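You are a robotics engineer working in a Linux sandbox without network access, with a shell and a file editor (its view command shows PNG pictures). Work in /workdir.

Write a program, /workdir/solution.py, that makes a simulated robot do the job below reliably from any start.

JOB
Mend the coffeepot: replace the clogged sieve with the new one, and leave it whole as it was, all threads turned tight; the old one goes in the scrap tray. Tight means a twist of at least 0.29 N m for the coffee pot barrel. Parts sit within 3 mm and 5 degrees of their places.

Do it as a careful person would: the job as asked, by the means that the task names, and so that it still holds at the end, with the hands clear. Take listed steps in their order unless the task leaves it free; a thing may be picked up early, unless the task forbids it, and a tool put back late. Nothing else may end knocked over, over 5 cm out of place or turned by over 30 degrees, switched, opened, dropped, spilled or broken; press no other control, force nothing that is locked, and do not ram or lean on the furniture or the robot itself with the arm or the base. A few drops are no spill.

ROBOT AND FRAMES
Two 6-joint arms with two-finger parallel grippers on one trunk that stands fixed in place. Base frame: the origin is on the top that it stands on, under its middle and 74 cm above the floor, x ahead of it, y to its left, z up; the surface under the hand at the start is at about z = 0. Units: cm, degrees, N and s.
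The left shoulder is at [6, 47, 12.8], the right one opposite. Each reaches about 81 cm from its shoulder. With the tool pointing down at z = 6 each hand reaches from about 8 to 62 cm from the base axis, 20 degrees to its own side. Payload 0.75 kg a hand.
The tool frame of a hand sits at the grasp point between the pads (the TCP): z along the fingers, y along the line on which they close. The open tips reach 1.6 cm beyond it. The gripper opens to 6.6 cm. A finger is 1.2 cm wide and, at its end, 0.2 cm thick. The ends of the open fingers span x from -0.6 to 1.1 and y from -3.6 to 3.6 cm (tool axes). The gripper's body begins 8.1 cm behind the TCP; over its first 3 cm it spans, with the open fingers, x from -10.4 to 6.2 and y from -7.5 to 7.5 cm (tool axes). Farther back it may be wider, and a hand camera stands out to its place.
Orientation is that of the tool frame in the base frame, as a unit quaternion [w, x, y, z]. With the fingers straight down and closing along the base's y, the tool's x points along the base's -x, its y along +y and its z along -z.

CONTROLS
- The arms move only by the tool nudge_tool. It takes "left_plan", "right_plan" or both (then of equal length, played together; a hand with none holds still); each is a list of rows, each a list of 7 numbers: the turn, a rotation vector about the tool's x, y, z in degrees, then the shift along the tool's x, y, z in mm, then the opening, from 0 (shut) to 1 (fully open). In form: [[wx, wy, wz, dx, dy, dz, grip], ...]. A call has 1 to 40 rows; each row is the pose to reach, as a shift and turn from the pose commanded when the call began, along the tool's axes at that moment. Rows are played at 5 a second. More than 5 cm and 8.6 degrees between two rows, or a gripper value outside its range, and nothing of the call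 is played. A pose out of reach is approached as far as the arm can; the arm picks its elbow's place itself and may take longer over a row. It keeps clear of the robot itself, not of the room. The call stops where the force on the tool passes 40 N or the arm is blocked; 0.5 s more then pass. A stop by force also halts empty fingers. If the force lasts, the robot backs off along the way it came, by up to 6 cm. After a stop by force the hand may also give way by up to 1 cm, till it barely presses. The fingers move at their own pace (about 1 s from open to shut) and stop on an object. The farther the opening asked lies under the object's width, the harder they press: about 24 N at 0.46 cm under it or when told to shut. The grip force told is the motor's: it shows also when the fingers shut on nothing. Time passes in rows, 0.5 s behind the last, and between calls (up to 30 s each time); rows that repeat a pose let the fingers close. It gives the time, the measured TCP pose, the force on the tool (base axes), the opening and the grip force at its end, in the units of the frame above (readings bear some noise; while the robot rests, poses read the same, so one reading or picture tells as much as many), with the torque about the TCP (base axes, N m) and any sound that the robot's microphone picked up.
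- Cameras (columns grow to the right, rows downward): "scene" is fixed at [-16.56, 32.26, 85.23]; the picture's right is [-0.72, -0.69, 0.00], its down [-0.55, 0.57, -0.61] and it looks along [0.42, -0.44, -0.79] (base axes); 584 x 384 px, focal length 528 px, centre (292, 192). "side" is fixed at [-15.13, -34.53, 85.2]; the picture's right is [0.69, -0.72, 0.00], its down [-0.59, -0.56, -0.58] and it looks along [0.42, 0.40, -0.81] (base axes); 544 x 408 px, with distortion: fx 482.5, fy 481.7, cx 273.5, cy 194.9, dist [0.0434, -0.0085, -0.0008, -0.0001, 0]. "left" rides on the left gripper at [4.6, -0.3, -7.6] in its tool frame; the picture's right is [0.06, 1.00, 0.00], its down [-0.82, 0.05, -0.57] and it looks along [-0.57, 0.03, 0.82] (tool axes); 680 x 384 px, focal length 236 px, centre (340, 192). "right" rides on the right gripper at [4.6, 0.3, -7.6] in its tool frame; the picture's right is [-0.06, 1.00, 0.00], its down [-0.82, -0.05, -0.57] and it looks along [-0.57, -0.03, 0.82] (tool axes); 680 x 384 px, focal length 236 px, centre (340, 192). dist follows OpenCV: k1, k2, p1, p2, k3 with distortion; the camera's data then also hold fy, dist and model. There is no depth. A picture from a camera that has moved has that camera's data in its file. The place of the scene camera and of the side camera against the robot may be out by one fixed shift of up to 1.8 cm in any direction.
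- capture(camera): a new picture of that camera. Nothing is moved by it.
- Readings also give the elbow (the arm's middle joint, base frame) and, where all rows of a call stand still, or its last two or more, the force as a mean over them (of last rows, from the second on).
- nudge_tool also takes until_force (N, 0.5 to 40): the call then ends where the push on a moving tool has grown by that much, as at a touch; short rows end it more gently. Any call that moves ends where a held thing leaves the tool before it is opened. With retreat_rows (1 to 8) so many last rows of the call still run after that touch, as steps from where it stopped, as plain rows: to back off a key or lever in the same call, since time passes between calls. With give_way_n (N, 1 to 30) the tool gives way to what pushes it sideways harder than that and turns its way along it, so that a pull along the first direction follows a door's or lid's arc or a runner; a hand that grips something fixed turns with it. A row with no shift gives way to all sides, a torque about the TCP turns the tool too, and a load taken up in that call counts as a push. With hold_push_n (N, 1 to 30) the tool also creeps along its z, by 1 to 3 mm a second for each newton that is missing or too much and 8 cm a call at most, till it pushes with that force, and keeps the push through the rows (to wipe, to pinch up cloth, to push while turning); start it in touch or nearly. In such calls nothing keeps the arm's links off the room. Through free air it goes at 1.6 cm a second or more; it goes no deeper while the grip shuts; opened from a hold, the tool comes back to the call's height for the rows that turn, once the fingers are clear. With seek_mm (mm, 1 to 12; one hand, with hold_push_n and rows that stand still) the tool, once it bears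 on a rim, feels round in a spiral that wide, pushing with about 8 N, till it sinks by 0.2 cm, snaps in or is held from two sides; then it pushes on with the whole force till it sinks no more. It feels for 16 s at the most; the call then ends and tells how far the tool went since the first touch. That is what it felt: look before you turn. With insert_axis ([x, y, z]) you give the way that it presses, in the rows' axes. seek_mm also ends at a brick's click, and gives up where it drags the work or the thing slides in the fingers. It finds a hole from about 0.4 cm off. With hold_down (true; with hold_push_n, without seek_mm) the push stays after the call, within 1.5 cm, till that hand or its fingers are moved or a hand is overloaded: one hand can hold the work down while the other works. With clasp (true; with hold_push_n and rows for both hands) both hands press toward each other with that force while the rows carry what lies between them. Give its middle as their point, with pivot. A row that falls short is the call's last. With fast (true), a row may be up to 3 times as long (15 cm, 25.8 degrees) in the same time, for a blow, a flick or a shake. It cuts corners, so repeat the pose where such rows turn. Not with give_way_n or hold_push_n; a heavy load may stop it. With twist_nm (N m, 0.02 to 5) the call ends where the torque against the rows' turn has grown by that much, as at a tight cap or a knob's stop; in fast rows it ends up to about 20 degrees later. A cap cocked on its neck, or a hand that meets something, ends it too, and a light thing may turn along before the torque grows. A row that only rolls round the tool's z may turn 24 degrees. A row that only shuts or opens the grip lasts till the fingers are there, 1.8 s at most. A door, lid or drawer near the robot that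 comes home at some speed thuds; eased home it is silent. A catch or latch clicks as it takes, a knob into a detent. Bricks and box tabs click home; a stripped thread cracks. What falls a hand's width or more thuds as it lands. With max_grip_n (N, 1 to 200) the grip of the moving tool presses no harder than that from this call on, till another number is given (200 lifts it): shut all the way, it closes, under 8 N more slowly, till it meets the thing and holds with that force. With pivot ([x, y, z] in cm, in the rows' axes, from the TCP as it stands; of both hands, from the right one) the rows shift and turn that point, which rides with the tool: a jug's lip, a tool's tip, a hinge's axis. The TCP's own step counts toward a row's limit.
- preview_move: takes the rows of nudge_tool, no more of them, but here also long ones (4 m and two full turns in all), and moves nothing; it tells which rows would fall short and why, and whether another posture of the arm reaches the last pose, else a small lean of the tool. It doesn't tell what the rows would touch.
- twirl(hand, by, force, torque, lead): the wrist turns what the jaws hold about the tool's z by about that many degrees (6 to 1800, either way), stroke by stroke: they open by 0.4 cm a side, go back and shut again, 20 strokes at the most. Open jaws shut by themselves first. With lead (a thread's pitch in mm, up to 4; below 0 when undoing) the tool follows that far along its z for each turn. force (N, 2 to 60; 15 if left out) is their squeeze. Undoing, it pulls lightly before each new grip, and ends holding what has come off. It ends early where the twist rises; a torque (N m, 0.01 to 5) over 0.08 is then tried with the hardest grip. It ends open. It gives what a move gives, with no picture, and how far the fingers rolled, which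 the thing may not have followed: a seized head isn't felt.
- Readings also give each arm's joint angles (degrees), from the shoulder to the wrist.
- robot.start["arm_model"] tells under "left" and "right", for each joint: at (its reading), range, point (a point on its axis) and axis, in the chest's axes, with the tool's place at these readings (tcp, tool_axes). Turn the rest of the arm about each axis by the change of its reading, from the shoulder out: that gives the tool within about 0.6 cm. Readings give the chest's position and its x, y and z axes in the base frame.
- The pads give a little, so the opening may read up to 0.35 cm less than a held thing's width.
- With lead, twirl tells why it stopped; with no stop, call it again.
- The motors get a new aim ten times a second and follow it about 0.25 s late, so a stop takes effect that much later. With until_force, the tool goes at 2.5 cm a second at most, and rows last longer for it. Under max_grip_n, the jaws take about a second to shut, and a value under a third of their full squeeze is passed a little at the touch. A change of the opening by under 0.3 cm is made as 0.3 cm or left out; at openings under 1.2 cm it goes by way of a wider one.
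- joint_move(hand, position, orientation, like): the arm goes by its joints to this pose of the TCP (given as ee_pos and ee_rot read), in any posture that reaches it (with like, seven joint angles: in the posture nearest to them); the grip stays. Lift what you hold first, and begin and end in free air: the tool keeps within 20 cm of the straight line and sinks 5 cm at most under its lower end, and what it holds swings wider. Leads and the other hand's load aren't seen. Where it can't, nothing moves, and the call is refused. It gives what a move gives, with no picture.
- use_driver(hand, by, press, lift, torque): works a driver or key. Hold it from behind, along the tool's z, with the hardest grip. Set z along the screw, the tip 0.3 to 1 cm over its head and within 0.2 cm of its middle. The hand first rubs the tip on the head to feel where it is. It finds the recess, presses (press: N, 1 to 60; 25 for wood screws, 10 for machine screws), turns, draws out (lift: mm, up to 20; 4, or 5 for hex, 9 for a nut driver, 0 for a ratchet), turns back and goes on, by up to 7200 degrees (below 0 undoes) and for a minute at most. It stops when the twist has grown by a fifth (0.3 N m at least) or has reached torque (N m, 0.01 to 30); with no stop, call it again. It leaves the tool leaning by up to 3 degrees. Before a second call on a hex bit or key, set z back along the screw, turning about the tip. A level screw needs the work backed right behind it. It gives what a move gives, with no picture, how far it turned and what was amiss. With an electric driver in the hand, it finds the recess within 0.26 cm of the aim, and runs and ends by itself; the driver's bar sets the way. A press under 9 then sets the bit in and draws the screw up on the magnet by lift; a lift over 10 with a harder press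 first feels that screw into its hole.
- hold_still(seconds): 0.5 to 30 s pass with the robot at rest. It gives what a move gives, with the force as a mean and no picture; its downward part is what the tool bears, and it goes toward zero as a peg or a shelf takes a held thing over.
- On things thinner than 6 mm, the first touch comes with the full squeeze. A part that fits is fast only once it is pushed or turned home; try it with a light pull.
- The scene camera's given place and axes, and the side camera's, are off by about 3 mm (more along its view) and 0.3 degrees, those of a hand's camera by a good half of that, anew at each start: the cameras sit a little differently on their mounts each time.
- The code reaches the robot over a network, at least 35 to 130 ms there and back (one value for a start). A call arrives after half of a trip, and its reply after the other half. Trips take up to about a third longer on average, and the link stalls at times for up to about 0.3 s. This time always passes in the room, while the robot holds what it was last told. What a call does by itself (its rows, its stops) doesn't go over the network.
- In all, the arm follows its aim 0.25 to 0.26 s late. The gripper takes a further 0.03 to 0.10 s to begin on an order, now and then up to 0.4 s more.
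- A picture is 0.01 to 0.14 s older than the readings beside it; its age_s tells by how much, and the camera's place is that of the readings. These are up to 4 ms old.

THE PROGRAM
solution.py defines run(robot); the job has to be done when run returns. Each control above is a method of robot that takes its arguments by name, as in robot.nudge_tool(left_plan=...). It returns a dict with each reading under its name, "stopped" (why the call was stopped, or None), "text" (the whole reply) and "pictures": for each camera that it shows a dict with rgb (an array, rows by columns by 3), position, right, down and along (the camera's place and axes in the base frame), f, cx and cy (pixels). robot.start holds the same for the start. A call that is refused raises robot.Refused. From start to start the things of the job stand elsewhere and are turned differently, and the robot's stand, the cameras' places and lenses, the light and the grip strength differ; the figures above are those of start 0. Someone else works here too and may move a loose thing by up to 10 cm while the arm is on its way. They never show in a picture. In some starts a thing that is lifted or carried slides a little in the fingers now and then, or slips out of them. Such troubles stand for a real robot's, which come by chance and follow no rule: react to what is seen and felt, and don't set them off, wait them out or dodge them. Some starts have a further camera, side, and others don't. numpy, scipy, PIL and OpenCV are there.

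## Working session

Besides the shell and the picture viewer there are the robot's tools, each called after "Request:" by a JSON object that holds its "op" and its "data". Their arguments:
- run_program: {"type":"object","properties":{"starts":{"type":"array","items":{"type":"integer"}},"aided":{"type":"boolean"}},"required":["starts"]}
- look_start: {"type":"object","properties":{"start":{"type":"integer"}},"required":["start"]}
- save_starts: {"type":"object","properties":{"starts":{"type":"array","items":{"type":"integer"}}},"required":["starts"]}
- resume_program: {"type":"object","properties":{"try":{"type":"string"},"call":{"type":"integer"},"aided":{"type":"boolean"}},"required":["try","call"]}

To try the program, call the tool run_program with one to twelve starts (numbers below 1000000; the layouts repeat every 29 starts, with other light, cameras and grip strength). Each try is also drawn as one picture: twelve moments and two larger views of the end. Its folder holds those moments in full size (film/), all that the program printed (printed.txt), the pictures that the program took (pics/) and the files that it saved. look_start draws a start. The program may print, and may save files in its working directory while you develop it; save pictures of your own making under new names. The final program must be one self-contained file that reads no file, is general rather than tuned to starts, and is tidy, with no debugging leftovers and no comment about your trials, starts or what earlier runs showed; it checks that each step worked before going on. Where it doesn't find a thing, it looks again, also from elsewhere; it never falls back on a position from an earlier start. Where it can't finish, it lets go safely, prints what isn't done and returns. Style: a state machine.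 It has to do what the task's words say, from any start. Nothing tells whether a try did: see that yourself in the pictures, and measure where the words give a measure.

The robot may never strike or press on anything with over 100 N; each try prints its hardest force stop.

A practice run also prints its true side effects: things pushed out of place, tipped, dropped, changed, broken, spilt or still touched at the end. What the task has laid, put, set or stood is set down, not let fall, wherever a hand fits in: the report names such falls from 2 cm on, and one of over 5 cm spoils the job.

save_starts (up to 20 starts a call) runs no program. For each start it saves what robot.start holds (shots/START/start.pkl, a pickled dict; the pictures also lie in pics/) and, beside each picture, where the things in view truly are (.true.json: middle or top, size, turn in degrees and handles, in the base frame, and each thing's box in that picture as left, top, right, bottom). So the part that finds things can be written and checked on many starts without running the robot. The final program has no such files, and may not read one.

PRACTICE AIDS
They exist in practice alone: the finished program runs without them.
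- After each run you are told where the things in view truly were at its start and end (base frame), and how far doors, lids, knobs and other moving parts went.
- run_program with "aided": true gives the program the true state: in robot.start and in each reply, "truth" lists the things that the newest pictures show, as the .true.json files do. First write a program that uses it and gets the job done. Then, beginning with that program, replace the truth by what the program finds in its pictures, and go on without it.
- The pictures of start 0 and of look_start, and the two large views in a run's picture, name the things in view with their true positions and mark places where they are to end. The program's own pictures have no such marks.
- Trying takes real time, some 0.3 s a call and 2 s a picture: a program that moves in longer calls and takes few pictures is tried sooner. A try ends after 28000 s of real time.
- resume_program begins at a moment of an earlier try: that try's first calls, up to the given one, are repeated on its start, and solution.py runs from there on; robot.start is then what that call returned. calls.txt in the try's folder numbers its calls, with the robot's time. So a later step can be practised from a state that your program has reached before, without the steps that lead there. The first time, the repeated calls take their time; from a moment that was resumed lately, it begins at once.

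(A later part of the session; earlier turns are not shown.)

```bash
cd /workdir; python3 -c "
import json,glob,pickle
names=set()
for i in range(40):
    d={}
    for f in glob.glob(f'shots/{i}/pics/*.true.json'):
        for t in json.load(open(f))['things']: d[t['name']]=t
    s=pickle.load(open(f'shots/{i}/start.pkl','rb'))
    names|=set(d)
    g=lambda n:(d[n]['centre'][:2],d[n]['yaw']) if n in d else None
    print(i,len(s['pictures']),'pot',d['coffee pot barrel']['centre'][:2],d['coffee pot barrel']['yaw'],'sv',d['new sieve']['centre'],d['new sieve']['tilt'],'bd',g('coffee pot board'),'tr',g('scrap tray'),'lf',g('coffee pot leaflet'),[ (n,d[n].get('centre')) for n in d if not any(k in n for k in ('coffee','sieve','scrap'))], s['left_ee_pos'],s['right_ee_pos'])
print(names)
"
python3 -c "
from PIL import Image
for c in ['scene','left','right','side']:
    im=Image.open(f'/workdir/shots/0/pics/000_{c}.png'); im.resize((im.width*2,im.height*2),Image.LANCZOS).save(f'/tmp/{c}.png')
"
```

```text
0 4 pot [28.3, 4.5] -59.0 sv [32.5, 19.5, 2.1] 12 bd ([25.3, 28.9], -107.0) tr ([18.8, -17.8], -98.0) lf ([50.7, 1.4], -88.0) [('blue school t-shirt', [45.0, 47.4, 3.2])] [30.94, 17.39, 29.87] [28.51, -5.64, 29.84]
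1 4 pot [19.6, 1.7] -129.0 sv [18.4, 19.2, 2.4] 0 bd ([20.8, 25.5], -91.0) tr ([22.3, -19.3], -96.0) lf ([48.2, 5.1], -87.0) [] [25.99, 12.94, 32.61] [26.85, -10.9, 29.9]
2 4 pot [23.6, 1.3] -100.0 sv [39.0, 22.8, 2.3] 17 bd ([30.1, 23.2], -96.0) tr ([25.1, -22.8], -108.0) lf ([55.6, 3.0], -89.0) [] [26.98, 10.81, 29.84] [27.49, -9.34, 29.88]
3 4 pot [28.3, 0.0] -85.0 sv [22.2, 24.5, 2.4] 0 bd ([28.0, 22.6], -59.0) tr ([25.7, -23.2], -104.0) lf ([55.3, 0.3], -93.0) [('blue school t-shirt', [50.0, 42.4, 3.2])] [31.22, 16.8, 29.97] [31.21, -16.71, 29.92]
4 4 pot [18.8, 1.3] -93.0 sv [30.6, 21.8, 2.2] 15 bd ([22.0, 29.7], -82.0) tr ([18.9, -19.0], -94.0) lf ([49.4, 10.7], -92.0) [] [26.87, 11.01, 29.87] [28.01, -7.69, 29.89]
5 4 pot [25.1, -0.1] -153.0 sv [37.4, 22.2, 2.3] 17 bd ([28.5, 22.7], -97.0) tr ([28.0, -21.9], -92.0) lf ([54.7, -9.3], -79.0) [] [26.53, 11.85, 29.9] [26.89, -10.95, 29.86]
6 4 pot [30.7, -4.4] -72.0 sv [35.2, 20.0, 2.4] 0 bd ([29.8, 23.5], -94.0) tr ([27.2, -23.1], -86.0) lf ([55.4, 7.5], -104.0) [] [27.43, 9.53, 29.89] [31.23, -16.76, 29.91]
7 4 pot [32.2, 2.0] -124.0 sv [20.1, 27.4, 2.4] 0 bd ([25.4, 24.2], -108.0) tr ([30.1, -21.9], -100.0) lf ([55.1, -1.7], -97.0) [('blue school t-shirt', [50.0, 42.4, 3.2])] [30.91, 17.43, 29.93] [27.2, -10.12, 29.91]
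8 4 pot [35.1, -4.5] -110.0 sv [25.5, 20.2, 2.4] 0 bd ([29.2, 23.2], -79.0) tr ([22.8, -25.0], -86.0) lf ([54.3, -2.9], -89.0) [] [27.38, 9.61, 29.91] [29.77, -19.22, 29.93]
9 4 pot [28.5, 5.4] -114.0 sv [19.4, 27.9, 2.4] 0 bd ([25.3, 31.3], -68.0) tr ([19.5, -16.1], -57.0) lf ([49.2, 11.2], -85.0) [('blue school t-shirt', [45.0, 47.4, 3.2])] [28.92, 20.54, 29.96] [28.28, -6.48, 29.78]
10 4 pot [33.1, 1.5] -131.0 sv [20.3, 26.7, 2.4] 0 bd ([25.6, 26.4], -111.0) tr ([25.1, -22.1], -116.0) lf ([55.8, 4.2], -85.0) [] [26.6, 11.65, 29.93] [27.36, -9.76, 29.85]
11 4 pot [30.8, -0.4] -118.0 sv [27.9, 23.4, 2.4] 0 bd ([26.6, 22.1], -121.0) tr ([24.8, -20.9], -89.0) lf ([54.4, -3.8], -98.0) [] [27.65, 8.96, 29.82] [25.8, -13.27, 29.91]
12 4 pot [18.4, 6.1] -140.0 sv [26.4, 23.6, 2.4] 0 bd ([24.7, 25.7], -93.0) tr ([17.2, -19.5], -62.0) lf ([47.4, 7.1], -93.0) [('blue school t-shirt', [45.0, 47.4, 3.2])] [27.61, 22.17, 29.97] [30.06, -47.01, 32.59]
13 4 pot [35.5, 1.8] -88.0 sv [26.8, 22.7, 2.4] 0 bd ([28.4, 24.9], -72.0) tr ([23.6, -22.1], -104.0) lf ([54.1, -0.1], -96.0) [] [26.03, 12.91, 29.91] [27.62, -8.89, 29.81]
14 4 pot [22.2, -3.9] -123.0 sv [32.3, 18.9, 2.4] 0 bd ([27.0, 21.8], -79.0) tr ([23.4, -23.5], -86.0) lf ([50.5, -2.9], -89.0) [] [27.79, 8.41, 29.86] [29.5, -19.66, 29.98]
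15 4 pot [25.2, -1.6] -24.0 sv [21.2, 15.8, 2.4] 0 bd ([26.5, 21.5], -83.0) tr ([22.7, -21.4], -113.0) lf ([49.3, -9.9], -92.0) [] [27.72, 8.65, 29.85] [30.36, -18.28, 29.94]
16 4 pot [19.2, 3.3] -67.0 sv [22.6, 22.9, 2.4] 0 bd ([22.5, 31.3], -85.0) tr ([20.1, -19.9], -88.0) lf ([49.5, 11.2], -104.0) [] [25.66, 13.53, 29.89] [28.33, -6.33, 29.77]
17 4 pot [31.7, -4.2] -57.0 sv [19.7, 17.1, 2.3] 16 bd ([29.2, 24.6], -99.0) tr ([23.7, -23.5], -61.0) lf ([52.1, 6.5], -90.0) [] [28.46, 5.82, 29.84] [26.27, -12.36, 29.93]
18 4 pot [35.2, 0.2] -112.0 sv [20.4, 17.5, 2.2] 13 bd ([29.7, 25.3], -88.0) tr ([24.8, -20.9], -114.0) lf ([55.0, -3.1], -91.0) [] [26.85, 11.01, 29.85] [27.44, -9.47, 29.83]
19 4 pot [23.6, -0.9] -68.0 sv [37.6, 24.0, 2.4] 0 bd ([29.4, 22.7], -92.0) tr ([22.9, -21.8], -88.0) lf ([52.5, -7.1], -94.0) [] [26.44, 11.97, 29.92] [27.01, -10.65, 29.84]
20 4 pot [29.7, -1.6] -116.0 sv [37.5, 22.9, 2.4] 0 bd ([29.7, 22.2], -89.0) tr ([29.5, -23.9], -96.0) lf ([50.9, -11.5], -91.0) [] [26.7, 11.34, 29.82] [26.68, -11.4, 29.84]
21 4 pot [33.5, -5.1] -130.0 sv [23.4, 25.0, 2.4] 0 bd ([24.2, 25.2], -71.0) tr ([25.8, -24.3], -103.0) lf ([54.1, -5.0], -90.0) [] [28.33, 6.4, 29.83] [29.22, -20.02, 32.55]
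22 4 pot [26.7, 1.0] -121.0 sv [33.5, 20.3, 2.4] 0 bd ([29.7, 23.9], -90.0) tr ([27.5, -20.7], -91.0) lf ([52.9, 3.3], -93.0) [] [26.75, 11.32, 29.91] [27.32, -9.78, 29.85]
23 4 pot [31.8, -0.7] -145.0 sv [21.4, 18.9, 2.4] 0 bd ([26.8, 25.8], -83.0) tr ([25.9, -22.7], -115.0) lf ([52.7, 6.3], -91.0) [] [27.37, 9.78, 29.85] [30.45, -18.05, 29.9]
24 4 pot [15.4, 7.7] -99.0 sv [25.6, 22.1, 2.4] 0 bd ([24.4, 27.8], -92.0) tr ([23.3, -18.3], -64.0) lf ([48.1, -1.4], -95.0) [('blue school t-shirt', [45.0, 47.4, 3.2])] [28.46, 21.12, 29.94] [30.06, -47.02, 32.61]
25 4 pot [17.9, -4.2] -85.0 sv [22.8, 17.6, 2.2] 13 bd ([27.7, 26.5], -97.0) tr ([23.9, -24.8], -79.0) lf ([53.5, 0.6], -79.0) [('blue school t-shirt', [50.0, 42.4, 3.2])] [30.05, 47.03, 32.6] [27.64, -22.15, 30.03]
26 4 pot [14.6, 4.1] -92.0 sv [20.4, 18.0, 2.4] 0 bd ([23.5, 26.6], -72.0) tr ([25.0, -16.6], -96.0) lf ([48.9, -5.8], -98.0) [('blue school t-shirt', [45.0, 47.4, 3.2])] [29.03, 20.43, 29.98] [28.0, -7.66, 29.82]
27 4 pot [20.5, 1.8] -67.0 sv [34.4, 21.4, 2.4] 0 bd ([28.3, 22.0], -85.0) tr ([23.9, -24.4], -102.0) lf ([55.3, -2.1], -97.0) [('blue school t-shirt', [50.0, 42.4, 3.2])] [30.66, 17.8, 29.92] [26.28, -12.33, 29.88]
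28 4 pot [36.3, 1.6] -106.0 sv [22.1, 22.9, 2.4] 0 bd ([27.2, 28.7], -92.0) tr ([30.4, -19.8], -93.0) lf ([54.2, -3.6], -90.0) [] [27.3, 9.9, 29.8] [26.2, -12.57, 29.93]
29 4 pot [28.3, 4.5] -59.0 sv [32.5, 19.5, 2.1] 12 bd ([25.3, 28.9], -107.0) tr ([18.8, -17.8], -98.0) lf ([50.7, 1.4], -88.0) [('blue school t-shirt', [45.0, 47.4, 3.2])] [30.26, 18.5, 29.94] [27.92, -7.99, 29.9]
30 4 pot [19.6, 1.7] -129.0 sv [18.4, 19.2, 2.4] 0 bd ([20.8, 25.5], -91.0) tr ([22.3, -19.3], -96.0) lf ([48.2, 5.1], -87.0) [] [26.45, 11.96, 32.11] [26.88, -10.93, 29.89]
31 4 pot [23.6, 1.3] -100.0 sv [39.0, 22.8, 2.3] 17 bd ([30.1, 23.2], -96.0) tr ([25.1, -22.8], -108.0) lf ([55.6, 3.0], -89.0) [('blue school t-shirt', [50.0, 42.4, 3.2])] [30.69, 17.78, 29.9] [27.43, -9.54, 29.9]
32 4 pot [28.3, 0.0] -85.0 sv [22.2, 24.5, 2.4] 0 bd ([28.0, 22.6], -59.0) tr ([25.7, -23.2], -104.0) lf ([55.3, 0.3], -93.0) [] [26.99, 10.75, 29.92] [27.34, -9.78, 29.85]
33 4 pot [18.8, 1.3] -93.0 sv [30.6, 21.8, 2.2] 15 bd ([22.0, 29.7], -82.0) tr ([18.9, -19.0], -94.0) lf ([49.4, 10.7], -92.0) [] [25.65, 13.52, 29.9] [27.09, -10.38, 29.89]
34 4 pot [25.1, -0.1] -153.0 sv [37.4, 22.2, 2.3] 17 bd ([28.5, 22.7], -97.0) tr ([28.0, -21.9], -92.0) lf ([54.7, -9.3], -79.0) [] [26.69, 11.37, 29.91] [26.03, -12.85, 29.9]
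35 4 pot [30.6, -4.5] -72.0 sv [35.2, 20.0, 2.4] 0 bd ([29.8, 23.5], -94.0) tr ([27.1, -23.1], -86.0) lf ([55.4, 7.5], -104.0) [] [28.02, 7.66, 29.88] [29.64, -19.37, 29.94]
36 4 pot [32.2, 2.0] -124.0 sv [20.1, 27.4, 2.4] 0 bd ([25.4, 24.2], -108.0) tr ([30.1, -21.9], -100.0) lf ([55.1, -1.7], -97.0) [('blue school t-shirt', [50.0, 42.4, 3.2])] [30.0, 18.9, 29.96] [28.1, -7.26, 29.87]
37 4 pot [35.1, -4.5] -110.0 sv [25.5, 20.2, 2.4] 0 bd ([29.2, 23.2], -79.0) tr ([22.8, -25.0], -86.0) lf ([54.3, -2.9], -89.0) [] [28.49, 5.59, 29.85] [25.79, -13.32, 29.91]
38 4 pot [28.5, 5.4] -114.0 sv [19.4, 27.9, 2.4] 0 bd ([25.3, 31.3], -68.0) tr ([19.5, -16.1], -57.0) lf ([49.2, 11.2], -85.0) [('blue school t-shirt', [45.0, 47.4, 3.2])] [29.94, 19.04, 29.94] [27.79, -8.3, 29.84]
39 4 pot [33.1, 1.5] -131.0 sv [20.3, 26.7, 2.4] 0 bd ([25.6, 26.4], -111.0) tr ([25.1, -22.1], -116.0) lf ([55.8, 4.2], -85.0) [] [26.35, 12.24, 29.95] [26.82, -11.21, 29.86]
{'blue school t-shirt', 'scrap tray', 'coffee pot jug', 'new sieve', 'coffee pot barrel', 'pasado scrap', 'coffee pot lid', 'coffee pot leaflet', 'coffee pot board'}
```

View /tmp/left.png

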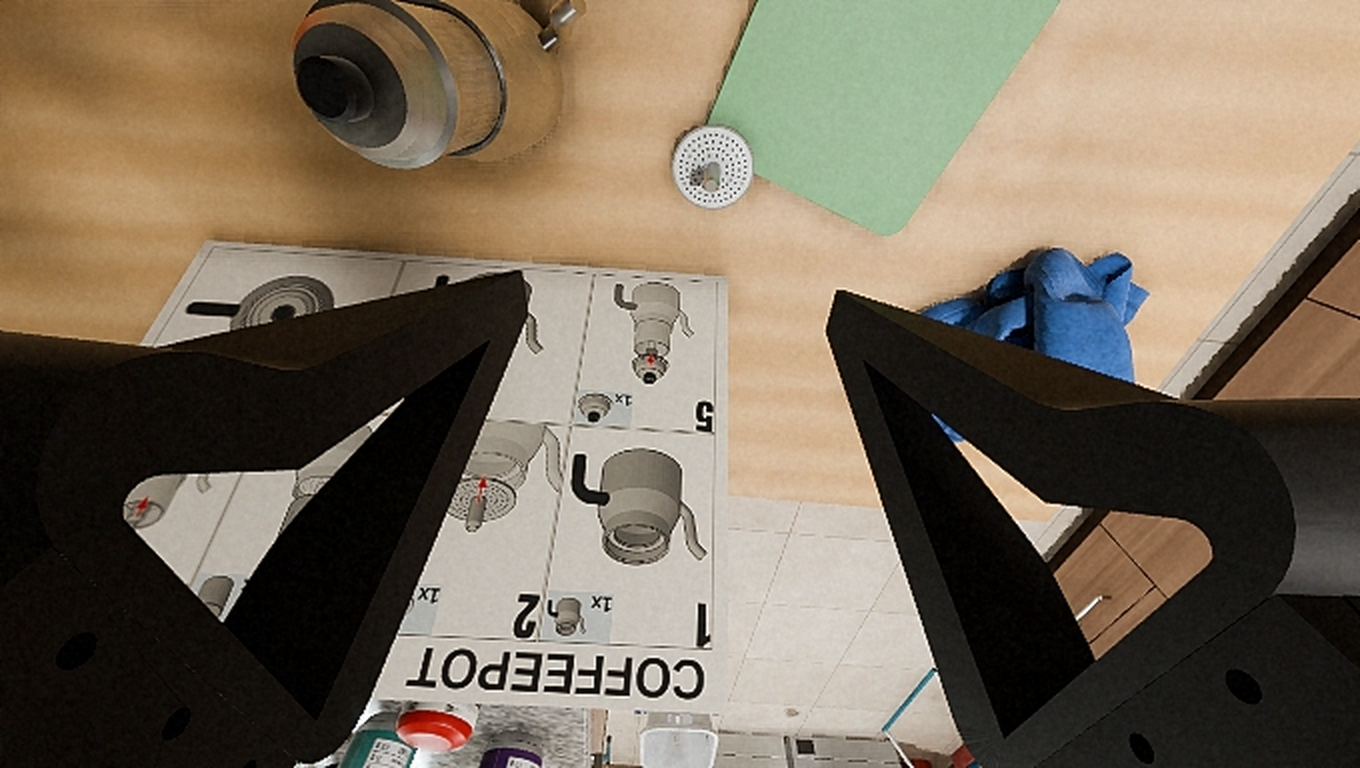

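```bash
cd /workdir; cat > solution.py <<'EOF'
import numpy as np, pickle
from scipy.spatial.transform import Rotation as Rot
def qR(q): return Rot.from_quat([q[1],q[2],q[3],q[0]]).as_matrix()
DOWN=np.diag([-1.,1,-1])
def ori(yaw=0,pitch=0,roll=0):
    return Rot.from_euler('z',yaw,degrees=True).as_matrix()@Rot.from_euler('y',-pitch,degrees=True).as_matrix()@DOWN@Rot.from_euler('z',roll,degrees=True).as_matrix()
class Arm:
    def __init__(s,robot,n):
        s.r=robot;s.n=n
        s.p=np.array(robot.start[n+'_ee_pos']);s.R=qR(robot.start[n+'_ee_rot']);s.g=1
    def go(s,p,R=None,g=None,**k):
        R=s.R if R is None else R
        g=s.g if g is None else g
        p=np.array(p,float)
        d=s.R.T@(p-s.p); w=Rot.from_matrix(s.R.T@R).as_rotvec(degrees=True)
        n=int(max(1,np.ceil(np.linalg.norm(d)/3),np.ceil(np.linalg.norm(w)/7)))
        rows=[[*(w*i/n),*(d*10*i/n),g] for i in range(1,n+1)]
        rows=[[float(x) for x in r] for r in rows]
        o=s.r.nudge_tool(**{s.n+'_plan':rows},**k)
        s.p,s.R,s.g=p,R,g
        print('CMD',s.n,p);print(o['text']);print(list(o.keys()),list(o['pictures']))
        return o
def run(robot):
    L=Arm(robot,'left');R=Arm(robot,'right')
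    L.go([28,35,30],ori())
    R.go([28,-30,30],ori())
    o=robot.capture(camera='scene');print(o['text'])
    robot.capture(camera='side')
    for y in (-10,0,12):
        R.go([36,y,27],ori(0,35))
        robot.capture(camera='right')
    R.go([28,-30,30],ori())
    for p,r in (([28.3,4.5,26],ori()),([28.3,14,14],ori(-90,50)),([32.5,19.5,8],ori())):
        if p[2]<20: L.go([30,20,26],r)
        L.go(p,r)
        robot.capture(camera='left')
        if p[2]<20: L.go([30,20,26],r)
EOF
```

```text
(no output)
```

Request:
{"op": "run_program", "data": {"starts": [0], "aided": true}}

```text
start 0: the program ran to its end; ended at 30 s after 21 calls; force stops 0; side effects: none; picture: runs/003_start0/film.png
truly, at the start (base frame, cm): coffee pot jug middle [28.5, 4.3, 4.8], turned -59.0 degrees; new sieve middle [32.5, 19.5, 2.1], turned 23.0 degrees; coffee pot lid middle [28.3, 4.5, 16.5], turned -59.0 degrees; coffee pot barrel middle [28.3, 4.5, 11.7], turned -59.0 degrees; pasado scrap top [18.8, -17.8, 0.4], turned -98.0 degrees; coffee pot leaflet middle [50.7, 1.4, 13.3], turned -88.0 degrees; coffee pot board middle [25.3, 28.9, 0.4], turned -107.0 degrees; scrap tray middle [18.8, -17.8, 0.9], turned -98.0 degrees; blue school t-shirt middle [45.0, 47.4, 3.2], its own corners (two of the hem, then the upper outer ends) [[37.1, 46.9, 0.1], [44.3, 47.8, 0.1], [50.0, 37.6, 0.1], [39.5, 55.1, 0.1]], the middle of its top edge [53.4, 45.2, 0.5], 20% lying open
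truly, at the end (base frame, cm): coffee pot jug middle [28.5, 4.3, 4.8], turned -59.0 degrees; new sieve middle [32.5, 19.5, 2.1], turned 23.0 degrees; coffee pot lid middle [28.3, 4.5, 16.5], turned -59.0 degrees; coffee pot barrel middle [28.3, 4.5, 11.7], turned -59.0 degrees; pasado scrap top [18.8, -17.8, 0.4], turned -98.0 degrees; coffee pot board middle [25.3, 28.9, 0.4], turned -107.0 degrees; coffee pot leaflet middle [50.7, 1.4, 13.3], turned -88.0 degrees; blue school t-shirt middle [45.0, 47.4, 3.2], its own corners (two of the hem, then the upper outer ends) [[37.1, 46.9, 0.1], [44.3, 47.8, 0.1], [50.0, 37.6, 0.1], [39.5, 55.1, 0.1]], the middle of its top edge [53.4, 45.2, 0.5], 20% lying open; scrap tray middle [18.8, -17.8, 0.9], turned -98.0 degrees
truly, parts that move: dial turns from 0 (shut) to 355 (open) degrees: 0 at the start, 0 to 0 on the way, 0 at the end
ht_joint angles', 'right_elbow', "left joints allow a turn about the tool's z of", 'chest position', 'chest axes', 'truth', 'pictures'] []
CMD left [32.5 19.5  8. ]
time_s: 28.1
left_ee_pos: [32.26, 19.47, 8.62]
left_ee_rot: [0.003, -0.001, 1.0, -0.005]
left_ft_force: [0.8, -2.1, 3.8]
left_wrist_torque: [0.18, 0.1, 0.02]
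left_width: 6.59
left_grip_force: 0.1
left_joint angles: [46.3, 9.3, 0.0, 106.0, 0.2, 64.0, 46.3]
left_elbow: [13.4, 39.21, 41.4]
right_ee_pos: [27.79, -40.48, 29.75]
right_ee_rot: [-0.003, 0.0, 1.0, 0.007]
right_ft_force: [3.8, 2.3, 1.5]
right_wrist_torque: [0.0, -0.06, 0.01]
right_width: 6.59
right_grip_force: 0.1
right_joint angles: [15.8, -23.3, 0.0, 99.8, 1.0, 103.7, 16.0]
right_elbow: [-0.1, -48.7, 42.69]
left joints allow a turn about the tool's z of: [220.0, -130.0]
chest position: [0.01, 0.03, 12.8]
chest axes: [[1.0, 0.0, 0.0], [0.0, 1.0, 0.0], [0.0, 0.0, 1.0]]
['stopped', 'text', 'time_s', 'left_ee_pos', 'left_ee_rot', 'left_ft_force', 'left_wrist_torque', 'left_width', 'left_grip_force', 'left_joint angles', 'left_elbow', 'right_ee_pos', 'right_ee_rot', 'right_ft_force', 'right_wrist_torque', 'right_width', 'right_grip_force', 'right_joint angles', 'right_elbow', "left joints allow a turn about the tool's z of", 'chest position', 'chest axes', 'truth', 'pictures'] []
CMD left [30. 20. 26.]
time_s: 30.2
left_ee_pos: [30.08, 19.96, 24.97]
left_ee_rot: [-0.009, -0.002, 1.0, 0.008]
left_ft_force: [0.9, 0.9, -5.3]
left_wrist_torque: [-0.1, -0.09, -0.01]
left_width: 6.59
left_grip_force: 0.1
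left_joint angles: [48.2, 1.6, 0.0, 83.9, 0.2, 95.8, 48.4]
left_elbow: [10.51, 41.89, 42.61]
right_ee_pos: [27.77, -40.49, 29.75]
right_ee_rot: [-0.003, 0.0, 1.0, 0.007]
right_ft_force: [3.7, 1.6, 1.0]
right_wrist_torque: [-0.02, -0.06, -0.05]
right_width: 6.59
right_grip_force: 0.1
right_joint angles: [15.8, -23.3, 0.0, 99.8, 1.0, 103.7, 16.0]
right_elbow: [-0.1, -48.7, 42.69]
left joints allow a turn about the tool's z of: [220.0, -120.0]
chest position: [0.01, 0.03, 12.8]
chest axes: [[1.0, 0.0, 0.0], [0.0, 1.0, 0.0], [0.0, 0.0, 1.0]]
['stopped', 'text', 'time_s', 'left_ee_pos', 'left_ee_rot', 'left_ft_force', 'left_wrist_torque', 'left_width', 'left_grip_force', 'left_joint angles', 'left_elbow', 'right_ee_pos', 'right_ee_rot', 'right_ft_force', 'right_wrist_torque', 'right_width', 'right_grip_force', 'right_joint angles', 'right_elbow', "left joints allow a turn about the tool's z of", 'chest position', 'chest axes', 'truth', 'pictures'] []
```

```bash
cd /workdir; ls -R runs/003_start0; cat runs/003_start0/calls.txt | cut -c1-200; grep -A8 -E "^CMD" runs/003_start0/printed.txt | grep -vE "torque|width|grip|elbow" | cut -c1-200 | head -80; grep -E "right_ee|CMD|stop|short" runs/003_start0/printed.txt | cut -c1-200
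```

```text
runs/003_start0:
calls.txt
film
film.png
pics
printed.txt
solution.py

runs/003_start0/film:
00_0s.png
01_0s.png
02_4s.png
03_4s.png
04_13s.png
05_13s.png
06_19s.png
07_19s.png
08_26s.png
09_26s.png
10_30s.png
11_30s.png

runs/003_start0/pics:
000_left.json
000_left.png
000_right.json
000_right.png
000_scene.json
000_scene.png
000_side.json
000_side.png
003_scene.json
003_scene.png
004_side.json
004_side.png
006_right.json
006_right.png
008_right.json
008_right.png
010_right.json
010_right.png
014_left.json
014_left.png
018_left.json
018_left.png
023_left.json
023_left.png
1 1.8 s nudge_tool
2 4.2 s nudge_tool
3 4.3 s capture
4 4.4 s capture
5 6.6 s nudge_tool
6 6.6 s capture
7 8.0 s nudge_tool
8 8.1 s capture
9 9.0 s nudge_tool
10 9.1 s capture
11 12.8 s nudge_tool
12 15.6 s nudge_tool
13 15.6 s capture
14 19.2 s nudge_tool
15 20.8 s nudge_tool
16 20.9 s capture
17 22.5 s nudge_tool
18 26.1 s nudge_tool
19 28.1 s nudge_tool
20 28.2 s capture
21 30.2 s nudge_tool
CMD left [28. 35. 30.]
time_s: 1.8
left_ee_pos: [28.44, 34.71, 29.83]
left_ee_rot: [-0.003, -0.002, 1.0, 0.0]
left_ft_force: [5.6, -2.8, 4.6]
left_joint angles: [28.6, -17.9, 0.0, 95.2, 0.2, 103.1, 28.7]
--
CMD right [ 28. -30.  30.]
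time_s: 4.2
left_ee_pos: [28.4, 34.92, 29.78]
left_ee_rot: [-0.003, -0.002, 1.0, 0.001]
left_ft_force: [5.3, -4.6, 3.3]
left_joint angles: [28.2, -18.1, 0.0, 95.4, 0.2, 103.1, 28.5]
--
CMD right [ 36. -10.  27.]
time_s: 6.6
left_ee_pos: [28.37, 34.94, 29.76]
left_ee_rot: [-0.004, -0.002, 1.0, 0.001]
left_ft_force: [5.2, -3.2, 3.0]
left_joint angles: [28.2, -18.1, 0.0, 95.5, 0.2, 103.2, 28.5]
--
CMD right [36.  0. 27.]
time_s: 8.0
left_ee_pos: [28.35, 34.96, 29.75]
left_ee_rot: [-0.004, -0.002, 1.0, 0.001]
left_ft_force: [5.4, -4.0, 2.0]
left_joint angles: [28.2, -18.2, 0.0, 95.5, 0.2, 103.2, 28.5]
--
CMD right [36. 12. 27.]
time_s: 9.0
left_ee_pos: [28.35, 34.95, 29.74]
left_ee_rot: [-0.004, -0.002, 1.0, 0.001]
left_ft_force: [5.9, -3.0, 2.2]
left_joint angles: [28.2, -18.2, 0.0, 95.5, 0.2, 103.2, 28.5]
--
CMD right [ 28. -30.  30.]
time_s: 12.8
left_ee_pos: [28.32, 34.98, 29.74]
left_ee_rot: [-0.004, -0.002, 1.0, 0.001]
left_ft_force: [3.0, -2.9, 1.7]
left_joint angles: [28.2, -18.2, 0.0, 95.6, 0.2, 103.2, 28.5]
--
CMD left [28.3  4.5 26. ]
time_s: 15.6
left_ee_pos: [28.21, 4.89, 26.02]
left_ee_rot: [0.0, 0.002, 1.0, -0.002]
left_ft_force: [-6.8, 13.9, -8.9]
left_joint angles: [62.1, 27.2, 0.0, 45.0, 0.2, 107.7, 62.0]
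--
CMD left [30. 20. 26.]
time_s: 19.2
left_ee_pos: [30.03, 19.92, 25.9]
left_ee_rot: [0.298, 0.641, 0.642, -0.297]
left_ft_force: [6.7, -4.9, 2.7]
left_joint angles: [26.3, -16.7, 0.0, 115.2, 49.2, 64.4, -79.2]
--
CMD left [28.3 14.  14. ]
time_s: 20.8
left_ee_pos: [28.3, 14.28, 14.81]
left_ee_rot: [0.306, 0.642, 0.637, -0.298]
left_ft_force: [0.7, -0.7, 4.9]
left_joint angles: [38.0, -6.3, 0.0, 128.0, 64.3, 42.0, -96.8]
--
CMD left [30. 20. 26.]
time_s: 22.5
left_ee_pos: [29.93, 20.08, 25.16]
left_ee_rot: [0.292, 0.64, 0.643, -0.303]
left_ft_force: [1.0, -1.5, -5.7]
left_joint angles: [25.8, -16.2, 0.0, 116.2, 50.0, 64.7, -80.2]
--
CMD left [30. 20. 26.]
time_s: 26.1
left_ee_pos: [29.87, 20.21, 26.19]
left_ee_rot: [0.002, 0.003, 1.0, -0.004]
left_ft_force: [-5.5, 8.1, -6.6]
left_joint angles: [48.2, -0.1, 0.0, 83.7, 0.2, 95.9, 47.8]
--
CMD left [32.5 19.5  8. ]
time_s: 28.1
left_ee_pos: [32.26, 19.47, 8.62]
CMD left [28. 35. 30.]
right_ee_pos: [28.48, -5.67, 29.75]
right_ee_rot: [-0.003, 0.0, 1.0, -0.008]
['stopped', 'text', 'time_s', 'left_ee_pos', 'left_ee_rot', 'left_ft_force', 'left_wrist_torque', 'left_width', 'left_grip_force', 'left_joint angles', 'left_elbow', 'right_ee_pos', 'right_ee_rot', 'r
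CMD right [ 28. -30.  30.]
right_ee_pos: [28.13, -29.9, 29.74]
right_ee_rot: [-0.005, 0.001, 1.0, -0.001]
['stopped', 'text', 'time_s', 'left_ee_pos', 'left_ee_rot', 'left_ft_force', 'left_wrist_torque', 'left_width', 'left_grip_force', 'left_joint angles', 'left_elbow', 'right_ee_pos', 'right_ee_rot', 'r
CMD right [ 36. -10.  27.]
right_ee_pos: [35.49, -10.65, 27.36]
right_ee_rot: [0.296, 0.003, 0.955, 0.001]
['stopped', 'text', 'time_s', 'left_ee_pos', 'left_ee_rot', 'left_ft_force', 'left_wrist_torque', 'left_width', 'left_grip_force', 'left_joint angles', 'left_elbow', 'right_ee_pos', 'right_ee_rot', 'r
CMD right [36.  0. 27.]
right_ee_pos: [35.8, -0.26, 27.31]
right_ee_rot: [0.299, 0.003, 0.954, 0.003]
['stopped', 'text', 'time_s', 'left_ee_pos', 'left_ee_rot', 'left_ft_force', 'left_wrist_torque', 'left_width', 'left_grip_force', 'left_joint angles', 'left_elbow', 'right_ee_pos', 'right_ee_rot', 'r
CMD right [36. 12. 27.]
right_ee_pos: [35.82, 1.86, 27.25]
right_ee_rot: [0.3, 0.002, 0.954, 0.003]
right hand out of reach, approached as far as the arm can: row 1 (row 1: the arm is stretched; short by 1.1 cm and 0.0 degrees)
['stopped', 'text', 'time_s', 'left_ee_pos', 'left_ee_rot', 'left_ft_force', 'left_wrist_torque', 'left_width', 'left_grip_force', 'left_joint angles', 'left_elbow', 'right_ee_pos', 'right_ee_rot', 'r
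CMD right [ 28. -30.  30.]
right_ee_pos: [28.01, -40.34, 29.79]
right_ee_rot: [-0.001, -0.002, 1.0, 0.006]
['stopped', 'text', 'time_s', 'left_ee_pos', 'left_ee_rot', 'left_ft_force', 'left_wrist_torque', 'left_width', 'left_grip_force', 'left_joint angles', 'left_elbow', 'right_ee_pos', 'right_ee_rot', 'r
CMD left [28.3  4.5 26. ]
right_ee_pos: [27.9, -40.43, 29.74]
right_ee_rot: [-0.003, -0.001, 1.0, 0.007]
['stopped', 'text', 'time_s', 'left_ee_pos', 'left_ee_rot', 'left_ft_force', 'left_wrist_torque', 'left_width', 'left_grip_force', 'left_joint angles', 'left_elbow', 'right_ee_pos', 'right_ee_rot', 'r
CMD left [30. 20. 26.]
right_ee_pos: [27.86, -40.46, 29.73]
right_ee_rot: [-0.003, 0.0, 1.0, 0.007]
['stopped', 'text', 'time_s', 'left_ee_pos', 'left_ee_rot', 'left_ft_force', 'left_wrist_torque', 'left_width', 'left_grip_force', 'left_joint angles', 'left_elbow', 'right_ee_pos', 'right_ee_rot', 'r
CMD left [28.3 14.  14. ]
right_ee_pos: [27.85, -40.47, 29.73]
right_ee_rot: [-0.004, -0.001, 1.0, 0.007]
['stopped', 'text', 'time_s', 'left_ee_pos', 'left_ee_rot', 'left_ft_force', 'left_wrist_torque', 'left_width', 'left_grip_force', 'left_joint angles', 'left_elbow', 'right_ee_pos', 'right_ee_rot', 'r
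CMD left [30. 20. 26.]
right_ee_pos: [27.83, -40.48, 29.73]
right_ee_rot: [-0.004, -0.001, 1.0, 0.007]
['stopped', 'text', 'time_s', 'left_ee_pos', 'left_ee_rot', 'left_ft_force', 'left_wrist_torque', 'left_width', 'left_grip_force', 'left_joint angles', 'left_elbow', 'right_ee_pos', 'right_ee_rot', 'r
CMD left [30. 20. 26.]
right_ee_pos: [27.8, -40.48, 29.74]
right_ee_rot: [-0.003, 0.0, 1.0, 0.007]
['stopped', 'text', 'time_s', 'left_ee_pos', 'left_ee_rot', 'left_ft_force', 'left_wrist_torque', 'left_width', 'left_grip_force', 'left_joint angles', 'left_elbow', 'right_ee_pos', 'right_ee_rot', 'r
CMD left [32.5 19.5  8. ]
right_ee_pos: [27.79, -40.48, 29.75]
right_ee_rot: [-0.003, 0.0, 1.0, 0.007]
['stopped', 'text', 'time_s', 'left_ee_pos', 'left_ee_rot', 'left_ft_force', 'left_wrist_torque', 'left_width', 'left_grip_force', 'left_joint angles', 'left_elbow', 'right_ee_pos', 'right_ee_rot', 'r
CMD left [30. 20. 26.]
right_ee_pos: [27.77, -40.49, 29.75]
right_ee_rot: [-0.003, 0.0, 1.0, 0.007]
['stopped', 'text', 'time_s', 'left_ee_pos', 'left_ee_rot', 'left_ft_force', 'left_wrist_torque', 'left_width', 'left_grip_force', 'left_joint angles', 'left_elbow', 'right_ee_pos', 'right_ee_rot', 'r
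```

View /workdir/runs/003_start0/film.png

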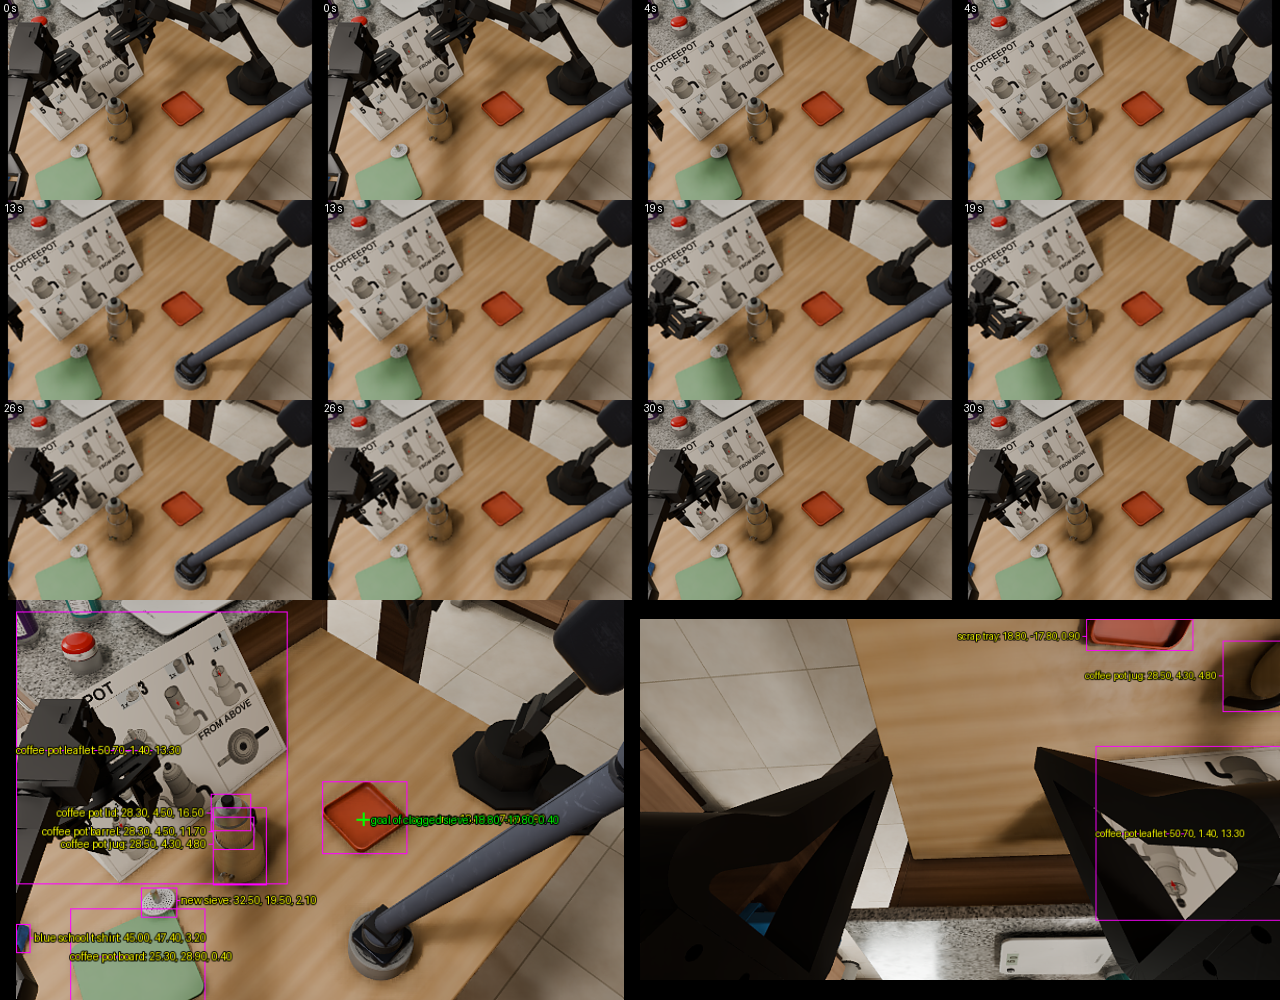

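```bash
cd /workdir; mkdir -p tools; cat > tools/mont.py <<'EOF'
import sys
from PIL import Image, ImageDraw
# usage: mont.py out scale cols [--rot] [--crop l,t,r,b] files...
a=sys.argv[1:]; out=a[0]; sc=float(a[1]); cols=int(a[2]); a=a[3:]
rot=False;crop=None
while a[0].startswith('--'):
    if a[0]=='--rot': rot=True;a=a[1:]
    elif a[0]=='--crop': crop=tuple(map(int,a[1].split(',')));a=a[2:]
ims=[]
for f in a:
    im=Image.open(f).convert('RGB')
    if crop: im=im.crop(crop)
    if rot: im=im.rotate(180)
    im=im.resize((int(im.width*sc),int(im.height*sc)),Image.BICUBIC)
    ImageDraw.Draw(im).text((2,2),'/'.join(f.split('/')[-3:]).replace('/pics','').replace('.png',''),fill=(255,255,0))
    ims.append(im)
w=max(i.width for i in ims);h=max(i.height for i in ims)
M=Image.new('RGB',(w*cols,h*((len(ims)+cols-1)//cols)))
for k,i in enumerate(ims): M.paste(i,(k%cols*w,k//cols*h))
M.save(out)
EOF
cd runs/003_start0/pics; python3 ../../../tools/mont.py /tmp/a.png 2 1 --rot 006_right.png 008_right.png;  python3 ../../../tools/mont.py /tmp/b.png 2 1 --rot 014_left.png 018_left.png; python3 ../../../tools/mont.py /tmp/c.png 3 1 --crop 0,0,300,320 003_scene.png; python3 ../../../tools/mont.py /tmp/d.png 2 1 023_left.png
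```

```text
(no output)
```

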